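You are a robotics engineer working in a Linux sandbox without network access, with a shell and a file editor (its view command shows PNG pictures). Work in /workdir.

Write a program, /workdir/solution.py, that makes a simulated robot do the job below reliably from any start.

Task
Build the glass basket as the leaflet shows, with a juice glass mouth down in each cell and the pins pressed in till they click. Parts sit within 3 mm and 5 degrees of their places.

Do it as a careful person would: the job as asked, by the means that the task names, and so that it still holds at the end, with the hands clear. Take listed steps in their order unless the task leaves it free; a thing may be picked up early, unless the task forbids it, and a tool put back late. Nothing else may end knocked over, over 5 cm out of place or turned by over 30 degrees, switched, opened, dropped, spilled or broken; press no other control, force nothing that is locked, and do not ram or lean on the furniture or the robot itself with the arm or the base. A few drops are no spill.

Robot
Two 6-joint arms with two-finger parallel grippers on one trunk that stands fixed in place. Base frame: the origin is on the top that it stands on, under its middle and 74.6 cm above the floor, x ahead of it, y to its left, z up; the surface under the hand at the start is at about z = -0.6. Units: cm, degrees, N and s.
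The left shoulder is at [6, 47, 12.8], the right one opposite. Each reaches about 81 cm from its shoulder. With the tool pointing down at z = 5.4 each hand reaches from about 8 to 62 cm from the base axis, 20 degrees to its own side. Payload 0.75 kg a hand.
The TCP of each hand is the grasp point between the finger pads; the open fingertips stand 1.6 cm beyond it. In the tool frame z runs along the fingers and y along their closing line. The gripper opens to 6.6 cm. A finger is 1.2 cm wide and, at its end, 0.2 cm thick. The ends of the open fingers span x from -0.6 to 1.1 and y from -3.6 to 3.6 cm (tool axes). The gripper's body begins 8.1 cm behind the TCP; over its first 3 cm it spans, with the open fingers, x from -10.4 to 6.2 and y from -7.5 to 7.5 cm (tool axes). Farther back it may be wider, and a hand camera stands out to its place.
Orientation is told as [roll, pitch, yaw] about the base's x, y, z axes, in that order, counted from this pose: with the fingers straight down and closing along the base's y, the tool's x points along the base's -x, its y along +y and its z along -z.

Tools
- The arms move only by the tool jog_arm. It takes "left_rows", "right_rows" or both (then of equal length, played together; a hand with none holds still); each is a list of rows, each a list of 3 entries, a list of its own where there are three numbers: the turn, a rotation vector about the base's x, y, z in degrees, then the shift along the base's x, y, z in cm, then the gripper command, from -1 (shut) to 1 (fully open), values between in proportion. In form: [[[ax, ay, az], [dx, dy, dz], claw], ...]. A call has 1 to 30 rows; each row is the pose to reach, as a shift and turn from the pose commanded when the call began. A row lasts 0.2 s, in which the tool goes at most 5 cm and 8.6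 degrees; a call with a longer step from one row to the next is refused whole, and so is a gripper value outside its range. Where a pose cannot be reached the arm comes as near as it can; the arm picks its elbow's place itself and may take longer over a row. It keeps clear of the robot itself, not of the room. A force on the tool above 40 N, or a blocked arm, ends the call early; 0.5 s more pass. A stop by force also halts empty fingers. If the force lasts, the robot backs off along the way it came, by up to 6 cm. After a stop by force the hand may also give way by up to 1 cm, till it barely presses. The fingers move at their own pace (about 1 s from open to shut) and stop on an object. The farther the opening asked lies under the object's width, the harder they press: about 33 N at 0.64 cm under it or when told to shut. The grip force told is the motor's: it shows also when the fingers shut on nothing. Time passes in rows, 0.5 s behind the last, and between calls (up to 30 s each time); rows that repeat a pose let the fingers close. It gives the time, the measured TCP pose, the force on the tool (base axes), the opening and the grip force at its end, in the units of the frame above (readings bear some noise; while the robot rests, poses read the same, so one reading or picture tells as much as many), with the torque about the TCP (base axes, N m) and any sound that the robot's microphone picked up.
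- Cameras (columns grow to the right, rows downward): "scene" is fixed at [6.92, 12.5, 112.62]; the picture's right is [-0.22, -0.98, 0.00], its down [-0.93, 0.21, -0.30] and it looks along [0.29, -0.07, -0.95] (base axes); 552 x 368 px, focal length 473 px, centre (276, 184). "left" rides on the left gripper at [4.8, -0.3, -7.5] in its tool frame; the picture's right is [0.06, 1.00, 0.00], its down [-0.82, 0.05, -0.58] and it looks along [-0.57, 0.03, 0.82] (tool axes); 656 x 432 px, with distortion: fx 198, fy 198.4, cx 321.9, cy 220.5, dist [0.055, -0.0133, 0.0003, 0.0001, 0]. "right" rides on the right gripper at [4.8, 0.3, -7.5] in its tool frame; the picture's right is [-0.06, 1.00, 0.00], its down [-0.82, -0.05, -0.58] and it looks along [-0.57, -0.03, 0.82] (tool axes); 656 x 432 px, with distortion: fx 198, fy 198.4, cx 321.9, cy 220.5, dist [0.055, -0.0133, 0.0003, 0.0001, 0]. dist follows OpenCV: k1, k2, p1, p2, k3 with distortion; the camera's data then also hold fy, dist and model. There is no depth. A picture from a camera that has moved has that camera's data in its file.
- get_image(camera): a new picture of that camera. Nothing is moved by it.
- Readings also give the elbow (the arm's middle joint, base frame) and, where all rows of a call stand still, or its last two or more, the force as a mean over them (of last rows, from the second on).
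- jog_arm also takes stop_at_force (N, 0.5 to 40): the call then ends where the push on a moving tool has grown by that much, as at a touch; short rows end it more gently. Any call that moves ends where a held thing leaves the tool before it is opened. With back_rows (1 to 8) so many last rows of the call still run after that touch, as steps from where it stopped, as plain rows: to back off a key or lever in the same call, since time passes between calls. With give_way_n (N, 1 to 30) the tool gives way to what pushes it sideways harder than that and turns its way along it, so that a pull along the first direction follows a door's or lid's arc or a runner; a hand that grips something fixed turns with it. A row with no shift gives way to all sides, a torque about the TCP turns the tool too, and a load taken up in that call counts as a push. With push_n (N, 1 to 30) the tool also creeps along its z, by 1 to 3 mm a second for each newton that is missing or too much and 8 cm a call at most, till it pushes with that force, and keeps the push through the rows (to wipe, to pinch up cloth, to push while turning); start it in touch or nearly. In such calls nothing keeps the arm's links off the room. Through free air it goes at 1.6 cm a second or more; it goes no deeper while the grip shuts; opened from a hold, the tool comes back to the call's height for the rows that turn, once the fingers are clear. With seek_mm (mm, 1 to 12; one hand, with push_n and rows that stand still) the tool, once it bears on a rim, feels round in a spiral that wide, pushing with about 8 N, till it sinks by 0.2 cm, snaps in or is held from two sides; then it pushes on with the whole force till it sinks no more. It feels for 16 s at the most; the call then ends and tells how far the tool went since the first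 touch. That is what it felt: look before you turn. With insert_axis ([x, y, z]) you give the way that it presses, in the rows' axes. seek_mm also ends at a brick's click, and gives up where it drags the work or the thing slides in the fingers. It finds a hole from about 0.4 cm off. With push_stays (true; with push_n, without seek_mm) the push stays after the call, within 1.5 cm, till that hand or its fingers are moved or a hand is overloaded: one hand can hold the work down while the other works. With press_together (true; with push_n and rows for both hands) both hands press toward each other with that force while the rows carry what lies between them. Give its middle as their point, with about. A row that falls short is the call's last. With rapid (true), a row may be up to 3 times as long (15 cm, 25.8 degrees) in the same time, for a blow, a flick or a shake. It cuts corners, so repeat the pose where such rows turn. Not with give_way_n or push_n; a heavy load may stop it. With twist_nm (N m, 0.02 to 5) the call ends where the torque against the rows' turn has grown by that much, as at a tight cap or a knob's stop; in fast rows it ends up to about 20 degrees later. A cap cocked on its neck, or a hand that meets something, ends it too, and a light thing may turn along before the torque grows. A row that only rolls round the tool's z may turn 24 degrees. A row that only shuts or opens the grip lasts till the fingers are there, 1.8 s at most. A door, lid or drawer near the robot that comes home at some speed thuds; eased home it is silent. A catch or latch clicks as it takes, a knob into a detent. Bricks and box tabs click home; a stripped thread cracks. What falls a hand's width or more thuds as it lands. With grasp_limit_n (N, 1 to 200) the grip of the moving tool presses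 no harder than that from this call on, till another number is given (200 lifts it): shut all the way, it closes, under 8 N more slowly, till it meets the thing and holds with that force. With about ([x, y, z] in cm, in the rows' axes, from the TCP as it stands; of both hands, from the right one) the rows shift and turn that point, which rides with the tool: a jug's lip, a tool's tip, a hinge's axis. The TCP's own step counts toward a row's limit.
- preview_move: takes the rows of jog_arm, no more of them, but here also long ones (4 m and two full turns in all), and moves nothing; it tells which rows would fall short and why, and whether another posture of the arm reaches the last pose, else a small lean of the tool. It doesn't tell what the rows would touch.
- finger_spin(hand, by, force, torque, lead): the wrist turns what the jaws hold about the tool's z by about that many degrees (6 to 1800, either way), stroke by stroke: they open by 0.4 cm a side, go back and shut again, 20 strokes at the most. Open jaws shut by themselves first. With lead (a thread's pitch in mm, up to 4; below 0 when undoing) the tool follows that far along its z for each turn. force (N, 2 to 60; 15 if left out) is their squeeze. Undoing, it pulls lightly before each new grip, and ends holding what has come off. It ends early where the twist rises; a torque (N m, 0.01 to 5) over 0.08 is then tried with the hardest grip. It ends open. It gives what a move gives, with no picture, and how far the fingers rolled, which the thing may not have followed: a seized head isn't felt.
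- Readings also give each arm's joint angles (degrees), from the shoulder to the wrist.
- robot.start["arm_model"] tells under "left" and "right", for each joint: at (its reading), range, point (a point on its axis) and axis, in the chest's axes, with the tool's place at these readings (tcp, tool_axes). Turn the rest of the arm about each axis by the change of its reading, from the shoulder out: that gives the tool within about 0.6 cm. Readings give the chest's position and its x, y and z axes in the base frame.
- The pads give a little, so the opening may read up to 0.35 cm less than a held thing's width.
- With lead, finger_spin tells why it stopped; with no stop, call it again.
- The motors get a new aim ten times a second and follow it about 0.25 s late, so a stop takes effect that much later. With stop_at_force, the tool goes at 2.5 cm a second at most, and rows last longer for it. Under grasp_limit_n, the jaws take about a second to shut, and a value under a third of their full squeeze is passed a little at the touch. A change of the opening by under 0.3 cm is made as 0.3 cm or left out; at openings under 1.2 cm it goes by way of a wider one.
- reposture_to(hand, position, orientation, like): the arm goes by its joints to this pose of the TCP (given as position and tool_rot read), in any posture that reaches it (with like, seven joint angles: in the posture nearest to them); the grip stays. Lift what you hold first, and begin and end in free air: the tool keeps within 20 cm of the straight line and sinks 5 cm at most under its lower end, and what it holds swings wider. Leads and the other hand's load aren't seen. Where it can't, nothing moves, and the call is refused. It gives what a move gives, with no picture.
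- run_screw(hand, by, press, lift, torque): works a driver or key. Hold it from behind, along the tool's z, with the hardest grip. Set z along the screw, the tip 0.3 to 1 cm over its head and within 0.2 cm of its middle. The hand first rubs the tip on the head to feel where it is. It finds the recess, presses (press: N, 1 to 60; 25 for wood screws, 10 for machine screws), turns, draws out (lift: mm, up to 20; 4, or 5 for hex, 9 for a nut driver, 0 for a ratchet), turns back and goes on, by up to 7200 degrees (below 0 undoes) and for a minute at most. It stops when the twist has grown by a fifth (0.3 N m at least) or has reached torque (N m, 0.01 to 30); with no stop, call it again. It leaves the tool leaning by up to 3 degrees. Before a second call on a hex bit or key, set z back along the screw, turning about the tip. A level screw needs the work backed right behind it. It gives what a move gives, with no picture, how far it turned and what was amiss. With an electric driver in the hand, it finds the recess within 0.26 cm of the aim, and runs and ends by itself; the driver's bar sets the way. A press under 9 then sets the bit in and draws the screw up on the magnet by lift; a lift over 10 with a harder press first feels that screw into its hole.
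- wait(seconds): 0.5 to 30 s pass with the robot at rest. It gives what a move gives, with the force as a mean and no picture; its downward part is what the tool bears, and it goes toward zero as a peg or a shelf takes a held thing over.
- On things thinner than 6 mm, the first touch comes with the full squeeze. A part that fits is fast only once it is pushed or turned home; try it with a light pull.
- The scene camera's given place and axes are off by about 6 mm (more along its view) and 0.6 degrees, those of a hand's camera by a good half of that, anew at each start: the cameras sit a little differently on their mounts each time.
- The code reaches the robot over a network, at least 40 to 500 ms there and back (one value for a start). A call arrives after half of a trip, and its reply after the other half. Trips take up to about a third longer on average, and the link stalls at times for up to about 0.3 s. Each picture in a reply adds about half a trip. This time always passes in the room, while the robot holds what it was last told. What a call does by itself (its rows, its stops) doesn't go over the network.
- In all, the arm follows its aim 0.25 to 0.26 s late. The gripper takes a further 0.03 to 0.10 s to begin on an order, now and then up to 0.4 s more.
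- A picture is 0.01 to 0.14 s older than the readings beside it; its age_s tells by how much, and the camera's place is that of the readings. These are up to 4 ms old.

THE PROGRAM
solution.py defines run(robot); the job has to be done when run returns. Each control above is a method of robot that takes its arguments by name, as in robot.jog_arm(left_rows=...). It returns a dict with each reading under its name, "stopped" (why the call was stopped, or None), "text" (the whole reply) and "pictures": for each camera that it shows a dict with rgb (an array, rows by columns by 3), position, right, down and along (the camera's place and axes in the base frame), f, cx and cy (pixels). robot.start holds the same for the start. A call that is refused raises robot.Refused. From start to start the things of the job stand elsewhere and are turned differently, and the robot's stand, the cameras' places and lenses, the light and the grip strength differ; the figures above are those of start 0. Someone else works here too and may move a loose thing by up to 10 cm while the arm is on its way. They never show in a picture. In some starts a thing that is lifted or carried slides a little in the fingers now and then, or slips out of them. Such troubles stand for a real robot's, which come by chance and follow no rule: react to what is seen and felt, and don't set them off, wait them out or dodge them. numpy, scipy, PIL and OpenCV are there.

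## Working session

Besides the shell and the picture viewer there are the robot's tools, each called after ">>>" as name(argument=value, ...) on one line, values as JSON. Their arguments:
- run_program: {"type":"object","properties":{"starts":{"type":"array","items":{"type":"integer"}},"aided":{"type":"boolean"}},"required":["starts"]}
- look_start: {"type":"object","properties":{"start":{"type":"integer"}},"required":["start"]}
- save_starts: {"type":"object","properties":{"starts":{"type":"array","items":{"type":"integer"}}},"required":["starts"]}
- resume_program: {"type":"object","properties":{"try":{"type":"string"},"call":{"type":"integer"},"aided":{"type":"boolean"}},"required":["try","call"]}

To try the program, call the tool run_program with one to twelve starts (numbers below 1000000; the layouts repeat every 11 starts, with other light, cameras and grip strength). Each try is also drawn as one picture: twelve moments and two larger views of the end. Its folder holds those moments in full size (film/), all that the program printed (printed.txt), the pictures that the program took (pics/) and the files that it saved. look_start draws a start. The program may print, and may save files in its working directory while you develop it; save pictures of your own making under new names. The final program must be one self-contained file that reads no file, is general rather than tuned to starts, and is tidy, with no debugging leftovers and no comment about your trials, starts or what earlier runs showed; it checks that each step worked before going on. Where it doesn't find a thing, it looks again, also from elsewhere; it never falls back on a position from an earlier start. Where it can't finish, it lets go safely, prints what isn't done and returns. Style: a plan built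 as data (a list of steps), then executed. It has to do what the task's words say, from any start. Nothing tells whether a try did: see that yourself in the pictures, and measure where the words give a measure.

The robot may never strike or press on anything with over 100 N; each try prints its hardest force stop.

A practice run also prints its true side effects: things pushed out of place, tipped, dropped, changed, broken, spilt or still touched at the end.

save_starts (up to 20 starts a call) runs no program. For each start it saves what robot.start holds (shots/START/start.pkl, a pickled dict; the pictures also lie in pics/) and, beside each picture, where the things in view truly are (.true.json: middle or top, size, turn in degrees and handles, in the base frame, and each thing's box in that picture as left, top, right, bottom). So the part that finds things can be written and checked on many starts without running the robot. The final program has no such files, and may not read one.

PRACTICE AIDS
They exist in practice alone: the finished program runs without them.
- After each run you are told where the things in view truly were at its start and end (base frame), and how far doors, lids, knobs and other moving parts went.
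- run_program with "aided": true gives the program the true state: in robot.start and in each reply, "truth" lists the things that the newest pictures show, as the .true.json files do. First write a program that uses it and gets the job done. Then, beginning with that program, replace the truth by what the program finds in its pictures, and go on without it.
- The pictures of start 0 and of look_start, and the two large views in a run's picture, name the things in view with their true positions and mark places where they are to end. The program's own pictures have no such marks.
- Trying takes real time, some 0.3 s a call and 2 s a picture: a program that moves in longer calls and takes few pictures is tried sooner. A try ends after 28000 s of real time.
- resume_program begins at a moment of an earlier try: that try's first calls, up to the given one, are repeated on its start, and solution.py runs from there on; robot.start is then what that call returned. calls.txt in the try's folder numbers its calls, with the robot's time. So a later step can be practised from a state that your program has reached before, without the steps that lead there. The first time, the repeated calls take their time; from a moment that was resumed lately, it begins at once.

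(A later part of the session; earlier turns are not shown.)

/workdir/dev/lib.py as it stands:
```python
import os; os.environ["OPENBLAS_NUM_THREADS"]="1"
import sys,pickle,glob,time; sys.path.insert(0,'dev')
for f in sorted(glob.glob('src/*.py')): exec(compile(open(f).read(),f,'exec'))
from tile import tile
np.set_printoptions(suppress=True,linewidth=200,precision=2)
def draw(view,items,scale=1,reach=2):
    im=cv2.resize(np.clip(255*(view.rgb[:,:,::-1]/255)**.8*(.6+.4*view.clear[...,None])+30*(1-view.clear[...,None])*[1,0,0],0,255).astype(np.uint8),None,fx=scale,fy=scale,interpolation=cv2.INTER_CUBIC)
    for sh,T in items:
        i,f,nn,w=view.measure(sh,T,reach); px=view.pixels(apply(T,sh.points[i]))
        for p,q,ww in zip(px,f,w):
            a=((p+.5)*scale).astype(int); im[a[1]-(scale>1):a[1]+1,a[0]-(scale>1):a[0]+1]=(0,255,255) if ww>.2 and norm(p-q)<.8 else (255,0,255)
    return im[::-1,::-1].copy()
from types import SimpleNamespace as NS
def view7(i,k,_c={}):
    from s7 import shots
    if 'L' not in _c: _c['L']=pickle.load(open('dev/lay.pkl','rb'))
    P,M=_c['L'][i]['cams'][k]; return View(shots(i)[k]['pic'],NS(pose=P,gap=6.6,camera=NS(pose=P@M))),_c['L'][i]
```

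```bash
cd /workdir && for s in 0 1 3 8; do echo "--- $s"; grep -E '>>|== choose|== handover|\?\?|!!' runs/017_start$s/log.txt | cut -c1-190 | grep -v 'dropped on purpose' | head -70; done
```

```text
--- 0
16 >> DONE find the parts
16 == choose long divider 0.4 left tip [0 -1.2 -2.52] tilt 30 skew 0 from [49.6 -1.13 5.78]
28 >> DROP long divider
55 >> hunted long divider [.51 .51 .48 .42 .42 .34 .33 .32] at [44.4 -6.07 5.6] z [.59 .04 -.81] x [-.81 .09 -.58]
55 == choose long divider 4.4 right tip [-.04 5.97 -2.8] tilt 90 skew 0 from [44.4 -6.07 5.6]
57 ?? TROUBLE the long divider is not where it was
77 >> hunted long divider [.5 .37 .37 .34 .33 .33 .31 .31] at [44.6 -6.69 5.49] z [.59 -.07 -.8] x [-.8 .06 -.6]
77 == choose long divider 5.8 right tip [-.02 1.78 -2.8] tilt 90 skew 0 from [44.6 -6.69 5.49]
83 ?? TROUBLE the fingers missed the long divider
90 == choose long divider 4.7 right tip [.04 -5.98 -2.8] tilt 90 skew 0 from [47 -7.89 4.86]
92 ?? TROUBLE the long divider is not where it was
92 >> FAILED set in the rear long divider
99 == choose short divider 1.6 right tip [0 -7 -2.11] tilt 30 skew 0 from [55.7 -1.01 5.66]
111 >> DROP short divider
130 >> hunted short divider [.59 .59 .58 .58 .57 .56 .5 .47] at [52.5 .89 6.49] z [-.4 .16 .9] x [-.92 -.02 -.4]
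130 == choose short divider 3.5 right tip [0 -7 -1.69] tilt 20 skew 6 from [52.5 .89 6.49]
175 !! {'right hand out of reach, approached as far as the arm can': "row 7 (row 7: the arm would meet the robot's body; short by 0.5 cm and 5.0 degrees)"}
175 ?? TROUBLE right hand out of reach, approached as far as the arm can
180 !! {'right hand out of reach, approached as far as the arm can': "row 4 (row 4: the arm would meet the robot's body; short by 1.2 cm and 0.0 degrees)"}
180 ?? TROUBLE right hand out of reach, approached as far as the arm can
183 !! {'right hand out of reach, approached as far as the arm can': "row 1 (row 1: the arm would meet the robot's body; short by 0.3 cm and 0.0 degrees)"}
183 ?? TROUBLE right hand out of reach, approached as far as the arm can
183 >> FAILED set in the left short divider
199 == choose glass 0.0 right tip [0 0 -6.6] tilt 180 skew 0 from [22.8 -32.3 .12]
207 >> DROP glass
224 >> hunted glass [.78 .78 .78 .78 .77 .77 .47 .47] at [25.2 -30 -.11] z [-.01 -.01 -1] x [-.61 -.79 .01]
228 == choose glass 0.0 right tip [0 0 -6.6] tilt 180 skew 0 from [22.3 -24 -.21]
238 == handover 0.0 left tilt 10 [41.9 3.39 25] [0 1 -.01]
276 >> DONE stand a glass mouth down in the rear left cell
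276 == choose frame 0.2 left tip [0 11.6 -2.6] tilt 0 skew 0 from [34.1 29.4 4.14]
289 >> DROP frame
305 >> hunted frame [.86 .86 .85 .85 .85 .85 .82 .82] at [34.1 27.8 4.28] z [-0 -.01 1] x [-1 -.05 -0]
305 == choose frame 0.1 left tip [0 11.6 -2.6] tilt 10 skew 0 from [34.1 27.8 4.28]
329 >> DONE put on the frame
329 == choose pin 0.0 right tip [.34 0 -1.43] tilt 25 skew 0 from [56.8 -16.1 6.79]
339 >> DROP pin
358 >> hunted pin [.73 .73 .73 .73 .72 .72 .34 .34] at [56.4 -10.1 -.16] z [.01 .01 -1] x [.45 .89 .01]
358 == choose pin 8.3 right tip [-.35 0 -3.6] tilt 120 skew 0 from [56.4 -10.1 -.16]
363 !! {'the right wrist leant on something, up to 17 N': ''}
364 !! {'the right wrist leant on something, up to 24 N': ''}
365 !! {'the right wrist leant on something, up to 26 N': ''}
366 !! {'the right wrist leant on something, up to 27 N': ''}
367 !! {'the right wrist leant on something, up to 29 N': ''}
368 !! stopped in row 1 (right hand): the arm was blocked (hand on something outside); the commanded pose is now the measured one
368 ?? TROUBLE stopped in row 1 (right hand): the arm was blocked (hand on something outside); the commanded pose is now the measured one
378 == choose pin 10.1 right tip [.23 0 -3.57] tilt 135 skew 0 from [56.4 -10.1 -.11]
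382 !! stopped in row 4 (right hand): the force on the tool passed its limit at 40 N (the readings are from after the stop); the commanded pose is now the measured one
382 ?? TROUBLE stopped in row 4 (right hand): the force on the tool passed its limit at 40 N (the readings are from after the stop); the commanded pose is now the measured one
392 == choose pin 9.1 right tip [.35 0 -3.6] tilt 120 skew 0 from [57.3 -10.3 -.11]
403 !! stopped in row 4 (right hand): the force on the tool passed its limit at 40 N (the readings are from after the stop); the commanded pose is now the measured one
403 ?? TROUBLE stopped in row 4 (right hand): the force on the tool passed its limit at 40 N (the readings are from after the stop); the commanded pose is now the measured one
403 >> FAILED set in the rear right pin
418 == choose tag 0.3 right tip [.21 0 -1.87] tilt 15 skew 0 from [50.2 -25.6 5.25]
430 >> DROP tag
449 >> hunted tag [1.08 1.08 1.08 1.08 1.08 1.08 .68 .68] at [50.9 -23.7 2.36] z [.87 .31 .39] x [.43 -.07 -.9]
449 == choose tag 3.4 right tip [.22 -0 -4.06] tilt 75 skew 0 from [50.9 -23.7 2.36]
460 == handover 1.2 left tilt 15 [34.4 -2.87 22.1] [-.43 .57 .7]
492 >> DONE slide the tag into its pocket
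--- 1
16 >> DONE find the parts
16 == choose long divider 0.2 left tip [0 -1.2 -2.52] tilt 20 skew 0 from [50.6 3.72 6.14]
29 >> DROP long divider
48 >> hunted long divider [.83 .78 .66 .66 .66 .66 .64 .64] at [47.1 2.92 5.53] z [-.2 -.05 .98] x [.98 .06 .2]
48 == choose long divider 1.1 left tip [0 -5.6 -2] tilt 10 skew -3 from [47.1 2.92 5.53]
80 >> DONE set in the rear long divider
80 == choose short divider 0.9 left tip [0 -1.2 -2.52] tilt 30 skew 0 from [56.6 4.54 6.07]
92 >> DROP short divider
111 >> hunted short divider [.96 .95 .95 .88 .45 .45 .44 .44] at [53.6 6.51 6.18] z [-.2 -.05 .98] x [-.97 -.15 -.21]
111 == choose short divider 5.7 left tip [0 -7 -1.69] tilt 20 skew -6 from [53.6 6.51 6.18]
117 ?? TROUBLE the fingers missed the short divider
124 == choose short divider 7.8 left tip [0 -7 -1.48] tilt 20 skew -9 from [53.8 6.37 6.21]
132 ?? TROUBLE the fingers missed the short divider
139 == choose short divider 1.1 left tip [0 -1.2 -2.52] tilt 46 skew 0 from [59.6 5.09 6.08]
176 >> DONE set in the left short divider
178 == choose glass 0.0 right tip [0 0 -6.6] tilt 180 skew 0 from [29.6 -34.7 .41]
188 >> DROP glass
204 >> hunted glass [.85 .85 .85 .85 .85 .85 .67 .51] at [27.1 -36.2 .94] z [-.25 -.05 -.97] x [-.95 -.21 .25]
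206 == choose glass 0.0 right tip [0 0 -6.6] tilt 180 skew 0 from [28 -26.6 .53]
214 == handover 0.0 left tilt 10 [42.6 3.11 25.1] [.02 1 -.03]
249 >> DONE stand a glass mouth down in the rear left cell
249 == choose frame 0.2 left tip [0 11.6 -2.6] tilt 0 skew 0 from [31.8 37.7 4.68]
259 >> DROP frame
275 >> hunted frame [.8 .8 .8 .8 .8 .8 .76 .76] at [33 34.2 4.74] z [-.01 -0 1] x [1 -.04 .01]
275 == choose frame 0.2 left tip [0 11.6 -2.6] tilt 0 skew 0 from [33 34.2 4.74]
301 >> DONE put on the frame
301 == choose pin 0.0 right tip [.34 0 -1.43] tilt 25 skew 0 from [55.4 -10.8 7.43]
314 >> DROP pin
333 >> hunted pin [.93 .93 .93 .93 .93 .92 .57 .56] at [50.7 -5.21 1.24] z [-.53 -.63 -.57] x [-.37 -.44 .82]
333 == choose pin 9.6 right tip [-.55 0 -3.8] tilt 90 skew 0 from [50.7 -5.21 1.24]
346 ?? TROUBLE the fingers missed the pin
366 == choose pin 10.5 right tip [-.46 0 -3.92] tilt 75 skew 0 from [50.7 -5.19 1.35]
368 ?? TROUBLE the pin is not where it was
393 >> hunted pin [.72 .66 .65 .64 .63 .63 .31 .31] at [50.3 -5.86 1.14] z [.51 -.53 -.68] x [.47 -.49 .73]
393 == choose pin 8.2 right tip [.55 0 -3.8] tilt 90 skew 0 from [50.3 -5.86 1.14]
400 !! stopped in row 4 (right hand): the force on the tool passed its limit at 41 N (the readings are from after the stop); the commanded pose is now the measured one
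400 ?? TROUBLE stopped in row 4 (right hand): the force on the tool passed its limit at 41 N (the readings are from after the stop); the commanded pose is now the measured one
400 >> FAILED set in the rear right pin
411 == choose tag 0.2 right tip [.21 0 -1.87] tilt 15 skew 0 from [57 -21 6.05]
425 >> DROP tag
452 ?? TROUBLE the tag is not to be found
475 ?? TROUBLE the tag is not to be found
498 >> hunted tag [1.03 1.03 1.03 1.03 1.03 1.03 .75 .75] at [49.1 -18.2 .98] z [-.19 .98 -.01] x [.44 .09 .89]
498 == choose tag 16.2 right tip [-.22 0 -3.94] tilt 105 skew 0 from [49.1 -18.2 .98]
507 ?? TROUBLE the fingers missed the tag
507 >> FAILED slide the tag into its pocket
--- 3
16 >> DONE find the parts
16 == choose long divider 0.2 left tip [0 0 -2.6] tilt 20 skew 0 from [47.7 5.38 5.35]
30 >> DROP long divider
49 >> hunted long divider [.89 .88 .88 .88 .88 .88 .81 .81] at [46.3 3.17 6.71] z [-.02 -.21 .98] x [.98 -.18 -.02]
49 == choose long divider 0.3 left tip [0 0 -2.6] tilt 30 skew 0 from [46.3 3.17 6.71]
81 >> DONE set in the rear long divider
81 == choose short divider 0.6 left tip [0 -1.2 -2.52] tilt 30 skew 0 from [53.7 4.96 5.33]
91 >> DROP short divider
110 >> hunted short divider [.96 .96 .96 .96 .96 .96 .87 .87] at [49.7 5.07 6.66] z [-.68 .02 .73] x [-.73 .04 -.68]
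110 == choose short divider 3.5 left tip [0 -7 -1.69] tilt 10 skew -6 from [49.7 5.07 6.66]
145 >> DONE set in the left short divider
147 == choose glass 0.0 right tip [0 0 -6.6] tilt 180 skew 0 from [19.3 -12.5 -.21]
157 >> DROP glass
173 >> hunted glass [.91 .91 .91 .91 .91 .91 .44 .44] at [18.7 -15.4 -.25] z [-.01 -0 -1] x [-.88 -.47 .01]
175 == choose glass 0.0 right tip [0 0 -6.6] tilt 180 skew 0 from [19.2 -21.1 -.13]
186 == handover 0.0 left tilt 10 [42.4 2.97 24.9] [.01 1 -.03]
221 >> DONE stand a glass mouth down in the rear left cell
221 == choose frame 0.1 left tip [0 11.6 -2.6] tilt 0 skew 0 from [32.1 40.7 3.86]
232 >> DROP frame
248 >> hunted frame [.84 .84 .84 .84 .84 .84 .8 .8] at [33.5 35 3.95] z [-0 .01 1] x [1 .06 0]
248 == choose frame 0.1 left tip [0 11.6 -2.6] tilt 0 skew 0 from [33.5 35 3.95]
271 >> DONE put on the frame
271 == choose pin 0.0 right tip [.34 0 -1.43] tilt 25 skew 0 from [49.1 -9.98 6.69]
283 >> DROP pin
302 >> hunted pin [.84 .84 .83 .83 .82 .82 .5 .5] at [43.4 -.86 .05] z [.09 .99 .12] x [-.01 -.12 .99]
302 == choose pin 3.9 left tip [.64 0 -1.18] tilt 53 skew 0 from [43.4 -.86 .05]
312 !! stopped in row 3 (left hand): the force on the tool passed its limit at 52 N (the readings are from after the stop); the commanded pose is now the measured one
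312 ?? TROUBLE stopped in row 3 (left hand): the force on the tool passed its limit at 52 N (the readings are from after the stop); the commanded pose is now the measured one
323 == choose pin 6.6 left tip [.57 0 -1.27] tilt 45 skew 0 from [43.2 -1.14 .36]
332 !! stopped in row 6 (left hand): the force on the tool passed its limit at 49 N (the readings are from after the stop); the commanded pose is now the measured one
332 ?? TROUBLE stopped in row 6 (left hand): the force on the tool passed its limit at 49 N (the readings are from after the stop); the commanded pose is now the measured one
343 == choose pin 5.5 left tip [.46 0 -1.36] tilt 35 skew 0 from [43.2 -1.24 .36]
345 !! stopped in row 9 (left hand): the force on the tool passed its limit at 151 N (the readings are from after the stop); the commanded pose is now the measured one
345 ?? TROUBLE stopped in row 9 (left hand): the force on the tool passed its limit at 151 N (the readings are from after the stop); the commanded pose is now the measured one
345 >> FAILED set in the rear right pin
353 == choose tag 0.7 right tip [.21 0 -1.87] tilt 15 skew 0 from [49.8 -21.2 5.31]
362 >> DROP tag
389 >> hunted tag [.95 .95 .95 .95 .95 .95 .85 .85] at [44.4 -34.3 -.71] z [.77 .64 -.04] x [.02 .04 1]
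389 == choose tag 6.4 right tip [-.13 0 -4.08] tilt 60 skew 0 from [44.4 -34.3 -.71]
395 !! stopped in row 1 (right hand): the force on the tool passed its limit at 45 N (the readings are from after the stop); the commanded pose is now the measured one
395 ?? TROUBLE stopped in row 1 (right hand): the force on the tool passed its limit at 45 N (the readings are from after the stop); the commanded pose is now the measured one
402 == choose tag 5.7 right tip [-.13 0 -4.08] tilt 60 skew 0 from [44.6 -34.3 -.44]
410 !! stopped in row 6 (right hand): the force on the tool passed its limit at 43 N (the readings are from after the stop); the commanded pose is now the measured one
410 ?? TROUBLE stopped in row 6 (right hand): the force on the tool passed its limit at 43 N (the readings are from after the stop); the commanded pose is now the measured one
417 == choose tag 5.7 right tip [-.13 0 -4.08] tilt 60 skew 0 from [44.6 -34.3 -.41]
423 !! stopped in row 1 (right hand): the force on the tool passed its limit at 46 N (the readings are from after the stop); the commanded pose is now the measured one
423 ?? TROUBLE stopped in row 1 (right hand): the force on the tool passed its limit at 46 N (the readings are from after the stop); the commanded pose is now the measured one
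423 >> FAILED slide the tag into its pocket
--- 8
16 >> DONE find the parts
16 == choose long divider 0.2 left tip [0 0 -2.6] tilt 20 skew 0 from [49 8.56 5.61]
27 >> DROP long divider
46 >> hunted long divider [.86 .86 .86 .86 .86 .86 .77 .77] at [47.8 8.54 .07] z [.99 .13 .1] x [-.1 -.02 .99]
46 == choose long divider 8.2 left tip [.12 -1.83 -2.8] tilt 90 skew 0 from [47.8 8.54 .07]
57 == handover 4.2 right tilt 20 [41.6 -3.68 25.4] [0 -1 0]
108 >> DONE set in the rear long divider
108 == choose short divider 0.4 left tip [0 -1.2 -2.52] tilt 20 skew 0 from [55.1 9.32 5.48]
122 >> DROP short divider
141 >> hunted short divider [.96 .96 .95 .95 .95 .95 .94 .92] at [53.5 8.99 .13] z [.22 .03 -.98] x [-.97 -.14 -.22]
141 ?? TROUBLE no hand can bring a short divider to its place
145 ?? TROUBLE no hand can bring a short divider to its place
148 ?? TROUBLE no hand can bring a short divider to its place
148 >> FAILED set in the left short divider
155 == choose glass 0.0 right tip [0 0 -6.6] tilt 180 skew 0 from [25.5 -16.4 .03]
161 !! stopped in row 5 (right hand): the held thing left the tool; the commanded pose is now the measured one
161 ?? TROUBLE stopped in row 5 (right hand): the held thing left the tool; the commanded pose is now the measured one
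177 >> hunted glass [.92 .92 .92 .9 .9 .9 .77 .5] at [25.2 -16.4 .05] z [-.01 0 -1] x [-.95 .31 .01]
181 == choose glass 0.0 right tip [0 0 -6.6] tilt 180 skew 0 from [25.3 -16.3 -0]
190 >> DROP glass
206 >> hunted glass [.91 .91 .91 .91 .91 .91 .28 .28] at [24 -18.5 .01] z [-.01 0 -1] x [-.99 .14 .01]
210 == choose glass 0.0 right tip [0 0 -6.6] tilt 180 skew 0 from [24 -18.5 -.07]
220 == handover 0.0 left tilt 10 [42.3 3.32 25] [.01 1 -.03]
257 >> DONE stand a glass mouth down in the rear left cell
257 == choose frame 0.2 left tip [0 11.6 -2.6] tilt 0 skew 0 from [31.5 39.9 3.98]
268 >> DROP frame
284 >> hunted frame [.72 .72 .72 .72 .72 .72 .69 .69] at [31.6 31 7.27] z [.03 .29 .96] x [-1 .07 .01]
284 == choose frame 0.2 left tip [0 11.6 -2.6] tilt 0 skew 0 from [31.6 31 7.27]
305 >> DONE put on the frame
305 == choose pin 0.0 right tip [.34 0 -1.43] tilt 25 skew 0 from [53.8 -11.1 6.74]
315 >> DROP pin
334 >> hunted pin [.83 .83 .83 .83 .83 .82 .48 .48] at [40.4 -3.33 .42] z [-.12 .98 .18] x [.02 -.18 .98]
334 == choose pin 10.9 left tip [.46 0 -1.36] tilt 35 skew 0 from [40.4 -3.33 .42]
337 !! stopped in row 17 (left hand): the force on the tool passed its limit at 48 N (the readings are from after the stop); the commanded pose is now the measured one
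337 ?? TROUBLE stopped in row 17 (left hand): the force on the tool passed its limit at 48 N (the readings are from after the stop); the commanded pose is now the measured one
342 == choose pin 10.6 left tip [.57 0 -1.27] tilt 45 skew 0 from [40.4 -3.33 .42]
352 !! stopped in row 3 (left hand): the force on the tool passed its limit at 48 N (the readings are from after the stop); the commanded pose is now the measured one
352 ?? TROUBLE stopped in row 3 (left hand): the force on the tool passed its limit at 48 N (the readings are from after the stop); the commanded pose is now the measured one
360 == choose pin 8.2 left tip [.46 0 -1.36] tilt 35 skew 0 from [40.6 -3.27 .54]
368 !! stopped in row 4 (left hand): the force on the tool passed its limit at 40 N (the readings are from after the stop); the commanded pose is now the measured one
368 ?? TROUBLE stopped in row 4 (left hand): the force on the tool passed its limit at 40 N (the readings are from after the stop); the commanded pose is now the measured one
368 >> FAILED set in the rear right pin
370 !! stopped in row 2 (left hand): the force on the tool passed its limit at 40 N (the readings are from after the stop); the commanded pose is now the measured one
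370 ?? TROUBLE stopped in row 2 (left hand): the force on the tool passed its limit at 40 N (the readings are from after the stop); the commanded pose is now the measured one
381 == choose tag 15.2 right tip [.07 0 -1.9] tilt 5 skew 0 from [56.3 -17 5.34]
386 !! {'right hand out of reach, approached as far as the arm can': 'row 1 (row 1: the arm is stretched; short by 2.3 cm and 4.0 degrees)'}
386 ?? TROUBLE right hand out of reach, approached as far as the arm can
396 == choose tag 14.2 right tip [.07 0 -1.9] tilt 5 skew 0 from [56.2 -17 5.3]
406 >> DROP tag
425 >> hunted tag [1.15 1.14 1.14 1.14 1.14 1.14 .81 .81] at [47 -16.3 .75] z [-.92 .38 .11] x [.12 -.01 .99]
425 == choose tag 2.4 right tip [-.3 0 -4] tilt 90 skew 0 from [47 -16.3 .75]
435 == handover 14.5 left tilt 5 [34 -3.2 22.3] [-.46 .56 .68]
471 >> DONE slide the tag into its pocket
```

```bash
cd /workdir && cat dev/l.sh; sh dev/l.sh 017_start3 302 346 | cut -c1-200 | head -70
```

```text
awk -v a=$2 -v b=$3 '$1>=a && $1<=b' runs/$1/log.txt | grep -v -E "${4:-^$}" | sed 's/sight //; s/right/R/; s/left/L/; s/ True//; s/ divider//; s/ x[0-9]* / /' | cut -c1-135
302 R pic302 rack 0.62 n697 [-.08 -0 .08 .05 .04 .33] at [47.9 5.24 -.95]
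302 >> hunted pin [.84 .84 .83 .83 .82 .82 .5 .5] at [43.4 -.86 .05] z [.09 .99 .12] [-.01 -.12 .99]
302 == choose pin 3.9 L tip [.64 0 -1.18] tilt 53 skew 0 from [43.4 -.86 .05]
303 travel R [13 -8.29 30] off [-.06 -.02 .21 -.07 -.33 .01] q [84 -16 101 -9 59 13]
305 travel L [43.4 -.82 4.69] off [.13 .28 .08 -.3 -.21 .97] q [-44 43 64 -28 55 -117]
306 L pic306 pin 0.82 n73 [-.23 -.28 .31 3.05 -.28 .04] at [43.2 -1.14 .36]
307 grip L 3.48 3.5 0.1 moved [.03 .03 -.02 .1 -.01 .3]
308 slide L [43.2 -1.12 3.3] off [.62 .34 1.25 -.74 -.4 .92] F [-6.7 13.2 14.7] gap 3.5
309 slide L [43.2 -1.12 3.3] off [.73 .2 1.35 -1 -1 .94] F [-2 8.8 23.2] gap 3.5
310 slide L [43.2 -1.12 3.3] off [.72 .19 1.35 -1.1 -.99 .95] F [1.5 8.2 25.5] gap 3.5
311 slide L [43.2 -1.12 3.3] off [.69 .19 1.31 -1.06 -.64 1.06] F [.4 9.3 29] gap 3.5
312 !! stopped in row 3 (L hand): the force on the tool passed its limit at 52 N (the readings are from after the stop); the commanded 
312 ?? TROUBLE stopped in row 3 (L hand): the force on the tool passed its limit at 52 N (the readings are from after the stop); the co
313 grip L 4.4 4.38 0.2 moved [.21 .03 .68 -.26 -.68 -.21]
314 slide L [44.1 -.97 9.9] off [-1.82 -1.74 -2.89 1.88 .39 -3.64] F [-1.6 1.7 -2.9] gap 4.38
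315 grip L 6.6 6.58 0.0 moved [.02 .01 0 -0 0 -.1]
317 travel L [39.9 24.7 28] off [.49 -.64 -.75 1.32 2.9 -1.66] q [-17 6 82 -36 89 81]
318 travel R [25.1 .99 33.3] off [.34 .44 -.25 -.32 .23 -.22] q [68 28 32 -1 99 2]
319 R pic319 frame 0.86 n594 [-.6 .38 .04 .09 .04 -4.84] at [27.4 8.04 10.1]
319 seek R pic319 frame 0.86 n594 [-.6 .38 .04 .09 .04 -4.84] at [27.4 8.04 10.1]
320 travel R [13 -7.97 30] off [-.2 -.45 -.68 -.34 -.14 .22] q [84 -16 102 -9 57 13]
321 travel R [41.1 -8.22 22.9] off [-.07 .08 -0 .23 -.04 .24] q [52 10 84 -13 52 22]
322 R pic322 rack 0.66 n652 [-.09 .06 .02 .08 -.01 -.07] at [47.9 5.26 -.95]
322 seek R pic322 rack 0.66 n652 [-.09 .06 .02 .08 -.01 -.07] at [47.9 5.26 -.95]
323 travel R [13 -7.97 30] off [-0 -.26 -.13 -.13 .18 -.11] q [83 -15 101 -8 58 13]
323 == choose pin 6.6 L tip [.57 0 -1.27] tilt 45 skew 0 from [43.2 -1.14 .36]
325 travel L [44.3 -1.11 4.73] off [.18 -.05 .46 -.85 -1.2 .92] q [-41 51 51 -38 67 -121]
326 L pic326 pin 0.89 n73 [.05 -.1 -0 .42 -.08 -.69] at [43.2 -1.24 .36]
327 grip L 3.48 3.53 0.0 moved [-.15 .1 -.79 .37 .21 -.01]
328 slide L [43.9 -1.19 3.08] off [.42 .21 .73 -.84 -.74 .58] F [-8.8 10.3 10.1] gap 3.43
329 slide L [43.9 -1.19 3.08] off [.44 .21 .74 -.67 -.47 .31] F [-10 13 14.3] gap 3.39
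330 slide L [43.9 -1.19 3.08] off [.45 .18 .74 -.6 -.13 .59] F [-10 13.4 17] gap 3.39
331 slide L [43.9 -1.19 3.08] off [.45 .19 .7 -1.04 -.84 .34] F [.9 4.5 22.8] gap 3.36
332 !! stopped in row 6 (L hand): the force on the tool passed its limit at 49 N (the readings are from after the stop); the commanded 
332 ?? TROUBLE stopped in row 6 (L hand): the force on the tool passed its limit at 49 N (the readings are from after the stop); the co
333 grip L 4.43 4.34 0.1 moved [-.05 -.05 .23 -.01 .08 -.06]
334 slide L [45.4 -1.1 8.52] off [-.83 -.66 -2.59 1.97 .91 -.92] F [-9.5 8.4 .1] gap 4.44
335 grip L 6.6 6.61 0.0 moved [.01 -.01 -0 0 -0 -0]
337 travel L [39.4 25 28] off [.07 -.45 -.32 1.82 2.84 -1.74] q [-17 4 83 -36 89 80]
338 travel R [24.6 1.29 33.3] off [.31 .4 -.08 -.24 -.31 -.44] q [69 28 32 -2 99 2]
339 R pic339 frame 0.85 n586 [-.04 .03 .03 -.01 -.05 -.25] at [27.3 8.07 10.1]
339 seek R pic339 frame 0.85 n586 [-.04 .03 .03 -.01 -.05 -.25] at [27.3 8.07 10.1]
340 travel R [13 -7.94 30] off [-.07 -.51 -.63 -.12 .19 -.21] q [83 -16 102 -8 57 13]
341 travel R [41 -8.21 22.9] off [.06 -.01 -.07 .36 -.07 .14] q [52 10 84 -13 52 22]
342 R pic342 rack 0.65 n654 [.27 -.11 .05 .16 -.05 -.32] at [48.1 5.1 -.95]
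342 seek R pic342 rack 0.65 n654 [.27 -.11 .05 .16 -.05 -.32] at [48.1 5.1 -.95]
343 travel R [13 -7.94 30] off [-.04 -.29 -.29 -.25 .2 .1] q [83 -15 101 -8 58 12]
343 == choose pin 5.5 L tip [.46 0 -1.36] tilt 35 skew 0 from [43.2 -1.24 .36]
345 !! stopped in row 9 (L hand): the force on the tool passed its limit at 151 N (the readings are from after the stop); the commanded
345 ?? TROUBLE stopped in row 9 (L hand): the force on the tool passed its limit at 151 N (the readings are from after the stop); the c
345 >> FAILED set in the rear R pin
```

```bash
cd /workdir && cat src/b_*.py src/c_*.py
```

```text
# ---------------------------------------------------------------- shapes

CORNERS = ((1, 1), (-1, 1), (-1, -1), (1, -1))


def spokes(count):
    angles = np.arange(count) * 2 * math.pi / count
    return np.c_[np.cos(angles), np.sin(angles), np.zeros(count)]


class Shape:
    """A solid, as points on its edges (with both faces' normals) and blocks that hide."""

    def __init__(self, colour="grey"):
        self.colour = colour
        self.points, self.face_a, self.face_b = np.zeros((3, 0, 3))
        self.kinds, self.colours = np.zeros((2, 0), "U8")
        self.blocks = np.zeros((0, 4, 4))

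    def add(self, other, frame=np.eye(4), edges=True):
        """Take in another shape, or only what it hides."""
        self.blocks = np.vstack([self.blocks, other.blocks @ inv(frame)])
        if edges:
            self._append(apply(frame, other.points), other.face_a @ frame[:3, :3].T,
                         other.face_b @ frame[:3, :3].T, other.kinds, other.colours)
        return self

    def _append(self, points, face_a, face_b, kinds, colours):
        self.points = np.vstack([self.points, points])
        self.face_a = np.vstack([self.face_a, face_a])
        self.face_b = np.vstack([self.face_b, face_b])
        self.kinds = np.concatenate([self.kinds, kinds])
        self.colours = np.concatenate([self.colours, colours])

    def edge(self, start, end, face_a, face_b, kind="edge", spacing=0.5):
        count = max(1, round(norm(np.subtract(end, start)) / spacing))
        share = (np.arange(count)[:, None] + 0.5) / count
        self._append(start + share * np.subtract(end, start), [unit(face_a)] * count,
                     [unit(face_b)] * count, [kind] * count, [self.colour] * count)

    def outline(self, corners, normal, kind="edge", spacing=0.5, hole=False):
        """The edges round a flat face, or round a hole in it."""
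        corners = np.array(corners, float)
        following = np.roll(corners, -1, axis=0)
        sense = np.sign(np.cross(corners, following).sum(0) @ normal) * (-1 if hole else 1)
        for start, end in zip(corners, following):
            self.edge(start, end, normal, sense * np.cross(end - start, normal), kind, spacing)

    def panel(self, middle, half_u, half_v, normal, kind="edge", spacing=0.5, hole=False):
        self.outline([middle + a * half_u + b * half_v for a, b in CORNERS], normal, kind, spacing, hole)

    def circle(self, middle, radius, normal, kind="edge", count=16, hole=False):
        for out in spokes(count):
            point = middle + radius * out
            self.edge(point, point, normal, -out if hole else out, kind)

    def mantle(self, foot, foot_radius, height, top_radius, count=24, spacing=0.5):
        """A round upright face: only its lines on the silhouette ever show."""
        slope = (foot_radius - top_radius) / height * EZ
        half = rot(180 / count * EZ)
        for out in spokes(count):
            self.edge(foot + foot_radius * out, foot + top_radius * out + height * EZ,
                      half @ out + slope, half.T @ out + slope, "mantle", spacing)

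    def block(self, corner, opposite):
        """Stored as the map onto the cube from -1 to 1, a little undersize."""
        middle, half = np.add(corner, opposite) / 2, np.abs(np.subtract(corner, opposite)) / 2 - 0.02
        self.blocks = np.vstack([self.blocks, [pose(-middle / half, np.diag(1 / half))]])

    def round_block(self, foot, radius, height):
        for half in np.array([[0.92, 0.38, 0], [0.7, 0.7, 0], [0.38, 0.92, 0]]) * radius:
            self.block(foot - half, foot + half + height * EZ)

    def box(self, corner, opposite, spacing=0.5):
        """A block with the edges of its top and its upright edges."""
        middle, half = np.add(corner, opposite) / 2, np.abs(np.subtract(corner, opposite)) / 2
        self.block(corner, opposite)
        self.panel(middle + half * EZ, half * EX, half * EY, EZ, spacing=spacing)
        for a, b in CORNERS:
            self.edge(middle + half * (a, b, -1), middle + half * (a, b, 1), a * EX, b * EY, spacing=spacing)

    def plate(self, outline, thickness, kind="edge", spacing=0.5, hole=False):
        """Both faces of a plate that stands across x, from its (y, z) outline."""
        for side in (1, -1):
            self.outline([(side * thickness / 2, y, z) for y, z in outline], side * EX, kind, spacing, hole)


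# ---------------------------------------------------------------- parts
# A part's origin is the middle of its top as it stands in the finished basket,
# with x pointing away from the tag's pocket. The rack's origin is on the table.

INNER = np.array([9.8, 11.3, 0.0])
POST = np.array([10.6, 12.1, 0.0])
GROOVE = np.array([3.33, 3.83, 0.0])
SIDES = ((EX, EY), (-EX, EY), (EY, EX), (-EY, EX))
WALL, FLOOR, BASKET_HEIGHT, FRAME_HEIGHT, TAB_LENGTH = 0.5, -6.4, 7.0, 4.1, 0.85
DIVIDER_HEIGHT, DIVIDER_THICKNESS = 5.6, 0.4
GLASS_HEIGHT, GLASS_BASE, GLASS_MOUTH, TRAY_FLOOR = 9.0, 2.3, 2.7, 0.6
PIN_HEIGHT, PIN_HEAD, HEAD_RADIUS, SHAFT_RADIUS = 7.1, 1.4, 0.99, 0.31
TAG_HEIGHT, TAG_HALF, TAG_THICKNESS, TAG_WORD = 5.4, 2.18, 0.6, 1.55
POCKET = np.array([-11.8, 0.0, -5.1])
RACK_FLOOR, RACK_PITCH, PIN_PITCH, PIN_PROUD = 0.8, 3.0, 5.0, 3.7
PIN_BLOCK = np.array([4.47, -17.5, 3.97])
TAG_STAND = np.array([3.49, -26.18, RACK_FLOOR])


def walls_shape(colour, height, slot_rows=()):
    shape = Shape(colour)
    shape.panel(0 * EZ, INNER * EX, INNER * EY, EZ, "rim", 0.4, hole=True)
    for out, along in SIDES:
        inside, outside, half = out * INNER, out * (INNER + WALL), along * INNER
        shape.edge(outside - 0.97 * half, outside + 0.97 * half, EZ, out, "rim", 0.4)
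        shape.block(inside - half - height * EZ, outside + half)
        for share in np.arange(10) - 4.5:
            for top, bottom in slot_rows:
                middle = share * along * (0.1733 * INNER + 0.116) + (top + bottom) / 2 * EZ
                for face, normal in ((outside, out), (inside, -out)):
                    shape.panel(face + middle, 0.25 * along, (top - bottom) / 2 * EZ, normal, "slot", 0.8, hole=True)
    for a, b in CORNERS:
        top = POST * (a, b, 0)
        shape.circle(top, 1.1, EZ, "post", 24)
        shape.circle(top, 0.36, EZ, "post", 12, hole=True)
        shape.round_block(top - height * EZ, 1.1, height)
    return shape


def basket_shape():
    shape = walls_shape("grey", BASKET_HEIGHT, ((-1.14, -2.68), (-3.33, -5.42)))
    for x in (np.arange(14) - 6.5) * 1.3:
        for y in (np.arange(16) - 7.5) * 1.3:
            shape.panel(np.array([x, y, FLOOR]), 0.425 * EX, 0.425 * EY, EZ, "grid", 1, hole=True)
    for out, along in SIDES:
        for middle in (out * INNER + along * GROOVE, out * INNER - along * GROOVE):
            shape.block(middle - 0.6 * along + FLOOR * EZ, middle + 0.6 * along - 0.55 * out - 0.5 * EZ)
    shape.block((-12.4, -2.55, -5.45), (-10.3, 2.55, -2.8))
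    return shape


def frame_shape():
    shape = walls_shape("green", FRAME_HEIGHT)
    foot = -FRAME_HEIGHT * EZ
    shape.panel(foot, INNER * EX, INNER * EY, -EZ, "rim", 0.4, hole=True)
    for out, along in SIDES:
        outside, half = out * (INNER + WALL), 0.97 * along * INNER
        shape.edge(foot + outside - half, foot + outside + half, -EZ, out, "rim", 0.4)
        for middle in (outside + 6.6 * along, outside - 6.6 * along):
            tip = middle + 0.47 * out + foot - TAB_LENGTH * EZ
            shape.block(middle - 0.9 * along - 3.06 * EZ, tip + 0.9 * along)
            shape.edge(tip - 0.9 * along, tip + 0.9 * along, -EZ, out, "rim")
    for a, b in CORNERS:
        shape.circle(foot + POST * (a, b, 0), 1.1, -EZ, "post", 24)
        shape.mantle(foot + POST * (a, b, 0), 1.1, FRAME_HEIGHT, 1.1)
    return shape


def slab_shape(colour, half, height, thickness, chamfer, notches=()):
    """An upright plate with chamfered corners, and notches in its top edge."""
    shape = Shape(colour)
    end = [(half - chamfer, -height), (half, chamfer - height), (half, -chamfer), (half - chamfer, 0)]
    shape.plate(end + list(notches) + [(-y, z) for y, z in end[::-1]], thickness, spacing=0.35)
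    shape.block((-thickness / 2, -half, chamfer - height), (thickness / 2, half, -chamfer))
    shape.block((-thickness / 2, chamfer - half, -height), (thickness / 2, half - chamfer, 0))
    return shape


def divider_shape(colour, half, slot):
    middle = -DIVIDER_HEIGHT / 2
    notch = ((0.68, 0), (0.28, -0.68), (0.28, middle), (-0.28, middle), (-0.28, -0.68), (-0.68, 0))
    shape = slab_shape(colour, half, DIVIDER_HEIGHT, DIVIDER_THICKNESS, 0.48,
                       [(at + y, z) for at in (slot, -slot) for y, z in notch])
    for cell in np.array([-1, 0, 1]) * (2 * half + 0.2) / 3:
        for y in (cell - 1.4, cell, cell + 1.4):
            shape.plate([(y + 0.3 * a, middle + 1.4 * b) for a, b in CORNERS], DIVIDER_THICKNESS, "slot", 0.9, hole=True)
    return shape


def glass_shape():
    shape = Shape("glass")
    mouth = -GLASS_HEIGHT * EZ
    shape.circle(0 * EZ, GLASS_BASE, EZ, "base", 36)
    shape.circle(mouth, GLASS_MOUTH, -EZ, "mouth", 36)
    shape.mantle(mouth, GLASS_MOUTH, GLASS_HEIGHT, GLASS_BASE, 36)
    shape.round_block(mouth, GLASS_BASE, GLASS_HEIGHT)
    shape.round_block(mouth, (GLASS_BASE + GLASS_MOUTH) / 2, 0.45 * GLASS_HEIGHT)
    return shape


def pin_shape():
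    shape = Shape("red")
    tip = (0.25 - PIN_HEIGHT) * EZ
    shape.circle(0 * EZ, HEAD_RADIUS - 0.13, EZ)
    shape.circle(-PIN_HEAD * EZ, HEAD_RADIUS, -EZ)
    shape.circle(tip, SHAFT_RADIUS, -EZ, count=20)
    shape.mantle(-PIN_HEAD * EZ, HEAD_RADIUS, PIN_HEAD - 0.15, HEAD_RADIUS, spacing=0.3)
    shape.mantle(tip, SHAFT_RADIUS, -PIN_HEAD - tip[2], SHAFT_RADIUS, spacing=0.3)
    shape.round_block(-PIN_HEAD * EZ, HEAD_RADIUS - 0.05, PIN_HEAD - 0.1)
    return shape


def rack_shape():
    shape = Shape("white")
    shape.panel(np.array([4.4, -8.98, RACK_FLOOR]), 6.0 * EX, 20.92 * EY, EZ, "plate", 1)
    for x in np.arange(4) * RACK_PITCH:
        for a, b in CORNERS:
            shape.block((x + 0.3 * a, 5.22 * b, RACK_FLOOR), (x + 0.76 * a, 6.78 * b, 3.56))
    shape.colour = "grey"
    shape.box(PIN_BLOCK + (4, 4, 0), PIN_BLOCK - (4, 4, PIN_BLOCK[2] - RACK_FLOOR))
    shape.block(TAG_STAND - (0.7, 1.5, 0), TAG_STAND + (0.7, 1.5, 1.5))
    return shape


def fingertips_shape(gap):
    shape = Shape("dark")
    for side in (1, -1):
        near, far = np.array([[0.86, side * gap / 2, 1.6], [-0.09, side * gap / 2, 1.6]])
        back, slope = near + 0.22 * side * EY, np.array([0.226, 0.36 * side, -1])
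        shape.edge(near, far, -side * EY, EZ, spacing=0.12)
        shape.edge(far, far - (0.672, 0, 4), -side * EY, (-1, 0, 0.168), spacing=0.15)
        shape.edge(back + 0.3 * slope, back + 3 * slope, (1, 0, 0.226), (0, side, 0.36), spacing=0.12)
    return shape


def leaflet_shape():
    sheet, half = Shape("paper"), 21.2
    sheet.edge(-half * EY, half * EY, -EX, 9 * EX - EZ, "foot", 0.4)
    for side in (EY, -EY):
        sheet.edge(half * side, half * side + 10 * EZ, -EX, 9 * EX + side, "side", 0.25)
    sheet.block((0, -half, 0), (1.5, half, 32))
    return Shape().add(sheet, pose(0.2 * EZ, rot(25 * EY)))


@cache
def gripper_shape(gap):
    shape = Shape()
    for side in (1, -1):
        for start, end in pairwise((0, 0.7, 1.4, 2.2, 3.0, 4.0, 5.4)):
            back = (start + end) / 2
            shape.box((-0.09 - 0.168 * back, side * gap / 2, 1.6 - end),
                      (0.86 + 0.226 * back, side * (gap / 2 + 0.22 + 0.36 * back), 1.6 - start), 2)
        shape.box((-2.4, side * gap / 2, -8), (3.3, side * (gap / 2 + 3), -4.5), 2)
    for corner, opposite in (((-2.8, -7.7, -10.7), (3.3, 7.7, -7.8)), ((3, -1.7, -10), (6.4, 1.7, -7.2)),
                             ((-11.5, -2.5, -14.5), (-3, 2.5, -9.5)), ((-3.3, -3.3, -22.5), (3.3, 3.3, -10.5))):
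        shape.box(corner, opposite, 2)
    return shape


FOREARM_SHAPE = Shape()
FOREARM_SHAPE.box((-2.5, -3, -28), (2.5, 3, 2.5), 3)
```

```bash
cd /workdir && ls runs/017_start3 runs/017_start3/film | head -40; python3 dev/show.py 017_start3 2 1 306 326 319 339; sed -n '344,347p' runs/017_start3/calls.txt | cut -c1-300
```

```text
runs/017_start3:
calls.txt
film
film.png
log.txt
pics
printed.txt
solution.py
trace.pkl

runs/017_start3/film:
00_0s.png
01_39s.png
02_62s.png
03_115s.png
04_147s.png
05_211s.png
06_262s.png
07_377s.png
08_469s.png
09_652s.png
10_763s.png
11_894s.png
344 705.2 s jog_arm
345 707.4 s jog_arm
346 714.4 s jog_arm
347 716.6 s jog_arm
```

View /workdir/v/a.png

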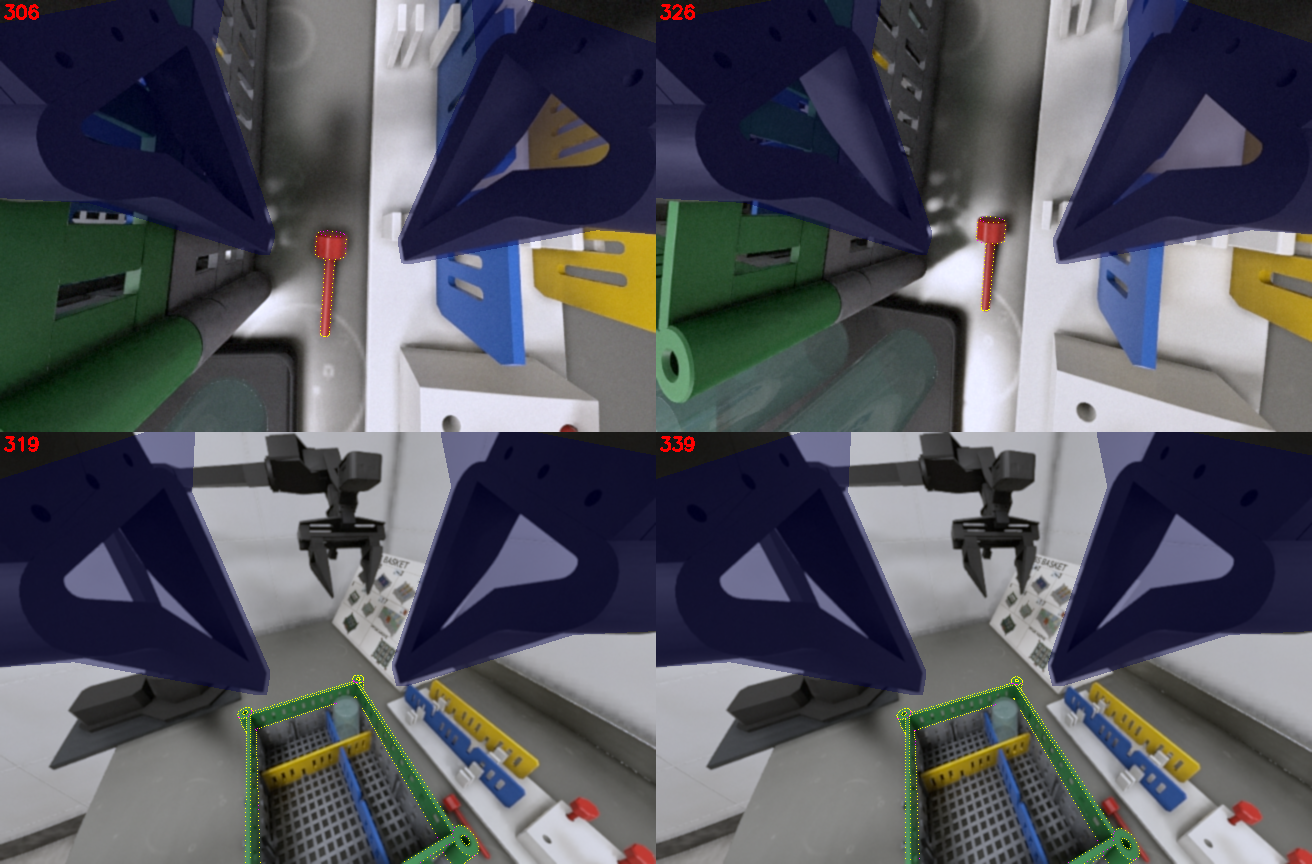

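```bash
cd /workdir && sh dev/l.sh 017_start3 389 424 'rack|frame|travel R .13|travel L' | head -40; echo; sh dev/l.sh 017_start0 160 184 'basket' | head -40
```

```text
389 >> hunted tag [.95 .95 .95 .95 .95 .95 .85 .85] at [44.4 -34.3 -.71] z [.77 .64 -.04] [.02 .04 1]
389 == choose tag 6.4 R tip [-.13 0 -4.08] tilt 60 skew 0 from [44.4 -34.3 -.71]
390 travel R [42.1 -36.1 3.46] off [.15 .27 .08 .02 -.71 .27] q [22 33 86 -10 91 -15]
391 R pic391 tag 0.95 n54 [.15 -.02 .26 1.79 -2.47 .47] at [44.6 -34.3 -.44]
392 grip R 6.36 6.54 0.0 moved [0 0 0 0 0 0]
393 slide R [42.3 -36.1 1.87] off [.03 .12 .23 .02 .27 .45] F [4.6 3 4.8] gap 6.54
394 slide R [42.3 -36.2 .18] off [.1 .17 1.8 1.01 .34 2.21] F [-3 -.9 34.4] gap 6.58
395 !! stopped in row 1 (R hand): the force on the tool passed its limit at 45 N (the readings are from after the stop); the commanded 
395 ?? TROUBLE stopped in row 1 (R hand): the force on the tool passed its limit at 45 N (the readings are from after the stop); the co
396 grip R 7.09 6.58 0.1 moved [.02 .02 -.02 .07 -.07 0]
397 slide R [42.2 -35.8 6.65] off [-.05 -.02 .69 .92 -1.61 -.46] F [1.3 -.1 -4.1] gap 6.58
398 grip R 6.6 6.58 0.1 moved [0 0 0 0 0 0]
399 travel R [13 -9.17 30.1] off [.34 -.14 -.46 -.21 -.39 -.55] q [83 -17 103 -8 58 12]
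400 travel R [24.4 .11 33.5] off [.14 .25 .1 .21 -.09 .14] q [69 23 40 -1 96 2]
402 travel R [13 -9.17 30.2] off [.12 -.27 -.17 -.3 .05 -.3] q [83 -18 103 -8 59 12]
402 == choose tag 5.7 R tip [-.13 0 -4.08] tilt 60 skew 0 from [44.6 -34.3 -.44]
403 travel R [42.2 -36.1 3.57] off [-.28 .24 .39 .43 -.22 .06] q [22 30 89 -9 89 -16]
404 R pic404 tag 0.94 n54 [.02 .01 .03 .03 -.2 -.01] at [44.6 -34.3 -.41]
405 grip R 6.36 6.58 0.1 moved [0 0 0 0 0 0]
406 slide R [42.3 -36.1 1.89] off [-.06 .2 .16 .66 -.18 .22] F [-.1 1.4 7.8] gap 6.58
407 slide R [42.3 -36.1 1.89] off [-.01 .21 .19 .47 .18 .57] F [-7.7 -1.5 6.1] gap 6.61
408 slide R [42.3 -36.1 1.89] off [-.01 .2 .17 .47 .04 .52] F [4 4.1 14.5] gap 6.61
409 slide R [42.3 -36.1 1.89] off [0 .2 .17 .27 .01 .61] F [.2 2.8 14.8] gap 6.61
410 !! stopped in row 6 (R hand): the force on the tool passed its limit at 43 N (the readings are from after the stop); the commanded 
410 ?? TROUBLE stopped in row 6 (R hand): the force on the tool passed its limit at 43 N (the readings are from after the stop); the co
411 grip R 7.48 6.58 0.1 moved [0 .01 0 .06 .06 .05]
412 slide R [42.3 -35.8 6.59] off [.32 -.44 -.25 -1.04 -.4 -1.62] F [1.5 .4 -3.9] gap 6.58
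413 grip R 6.6 6.58 0.1 moved [0 0 0 0 0 0]
414 travel R [13 -9.17 30.2] off [.25 -.06 -.55 -.9 .41 -.72] q [82 -17 103 -8 59 12]
415 travel R [24.4 .11 33.5] off [.31 .23 -.02 .01 -.31 -.57] q [69 23 40 -1 96 2]
417 travel R [13 -9.17 30.2] off [.06 -.35 -.35 -.42 -.06 -.31] q [83 -18 103 -8 59 12]
417 == choose tag 5.7 R tip [-.13 0 -4.08] tilt 60 skew 0 from [44.6 -34.3 -.41]
418 travel R [42.2 -36.1 3.61] off [0 .16 .12 .34 -.21 .17] q [22 31 88 -9 88 -16]
419 R pic419 tag 0.94 n54 [.01 -0 -.03 -.13 .4 -.01] at [44.6 -34.3 -.44]
420 grip R 6.36 6.58 0.0 moved [-.01 -0 -.01 -0 0 -0]
421 slide R [42.3 -36.1 1.89] off [-.05 .04 .25 .35 -.32 -.07] F [1 1.2 4.6] gap 6.58
422 slide R [42.3 -36.2 .2] off [.02 .07 1.76 1.4 .2 1.4] F [-5.1 -.6 31.5] gap 6.61
423 !! stopped in row 1 (R hand): the force on the tool passed its limit at 46 N (the readings are from after the stop); the commanded 
423 ?? TROUBLE stopped in row 1 (R hand): the force on the tool passed its limit at 46 N (the readings are from after the stop); the co
423 >> FAILED slide the tag into its pocket

160 slide R [22.7 3.98 12.7] off [.24 -.09 .02 .24 -.39 -.73] F [4.9 11.7 7.7] gap 0.28
161 slide R [22.7 3.98 12.7] off [.17 -.01 .01 -.02 -.15 .17] F [1.8 -7.9 5.1] gap 0.28
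163 L pic162 short 0.47 n183 [-.99 .2 -3.61 -10.5 26.2 -.25] at [29 3.92 9.01]
164 slide R [22.6 3.35 12.6] off [-.78 .18 .2 -.41 .43 .72] F [.8 4.1 8.5] gap 0.28
165 slide R [22.6 3.35 12.6] off [-.38 .07 .01 -.15 .27 .7] F [.4 1.8 5.7] gap 0.28
166 slide R [22.6 3.35 12.6] off [.14 .04 -.28 -.03 -.6 -.41] F [.7 -5.7 10] gap 0.28
167 slide R [22.6 3.35 12.6] off [.16 -.05 -.29 -.17 .16 -.3] F [1.8 5.2 3.5] gap 0.28
168 slide R [22.6 3.35 11.8] off [.29 .07 .49 .38 -.37 .04] F [1.4 1.5 14.6] gap 0.28
169 slide R [22.6 3.35 10.9] off [.44 .09 1.21 1.12 -.98 -.11] F [1.4 1.2 19.7] gap 0.28
171 L pic170 short False 0.39 n200 [.45 -.24 .25 -.69 2.42 -1.38] at [30.2 3.75 11.6]
171 -- riding short 2.13 [.44 .08 1.94 1.09 -1.13 -.25]
172 slide R [23.1 3.38 14.6] off [-.67 -.02 -1.31 -1.38 1.22 .65] F [-.1 .1 -3.8] gap 0.28
174 L pic173 short 0.48 n194 [1.92 1.16 -3.29 -3.86 24.9 5.32] at [31.4 5.02 9.37]
175 !! {'R hand out of reach, approached as far as the arm can': "row 7 (row 7: the arm would meet the robot's body; short by 0.5 cm an
175 ?? TROUBLE R hand out of reach, approached as far as the arm can
176 grip R 0 0.28 32.9 moved [0 0 0 0 0 0]
177 slide R [20 2.64 18.9] off [-.22 .38 -.38 -.31 .01 .7] F [-.2 1.2 -2.9] gap 0.28
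178 travel L [41.7 16.8 28.3] off [-.09 -.02 -.13 .18 .55 -.06] q [-25 11 73 -35 87 67]
180 !! {'R hand out of reach, approached as far as the arm can': "row 4 (row 4: the arm would meet the robot's body; short by 1.2 cm an
180 ?? TROUBLE R hand out of reach, approached as far as the arm can
181 grip R 0 0.28 32.8 moved [0 0 0 0 0 0]
183 !! {'R hand out of reach, approached as far as the arm can': "row 1 (row 1: the arm would meet the robot's body; short by 0.3 cm an
183 ?? TROUBLE R hand out of reach, approached as far as the arm can
183 >> FAILED set in the L short
184 grip R 0 0.28 32.8 moved [0 0 0 0 0 0]
```

```bash
cd /workdir && python3 dev/show.py 017_start3 2 1 391 404 419 389
```

```text
(no output)
```

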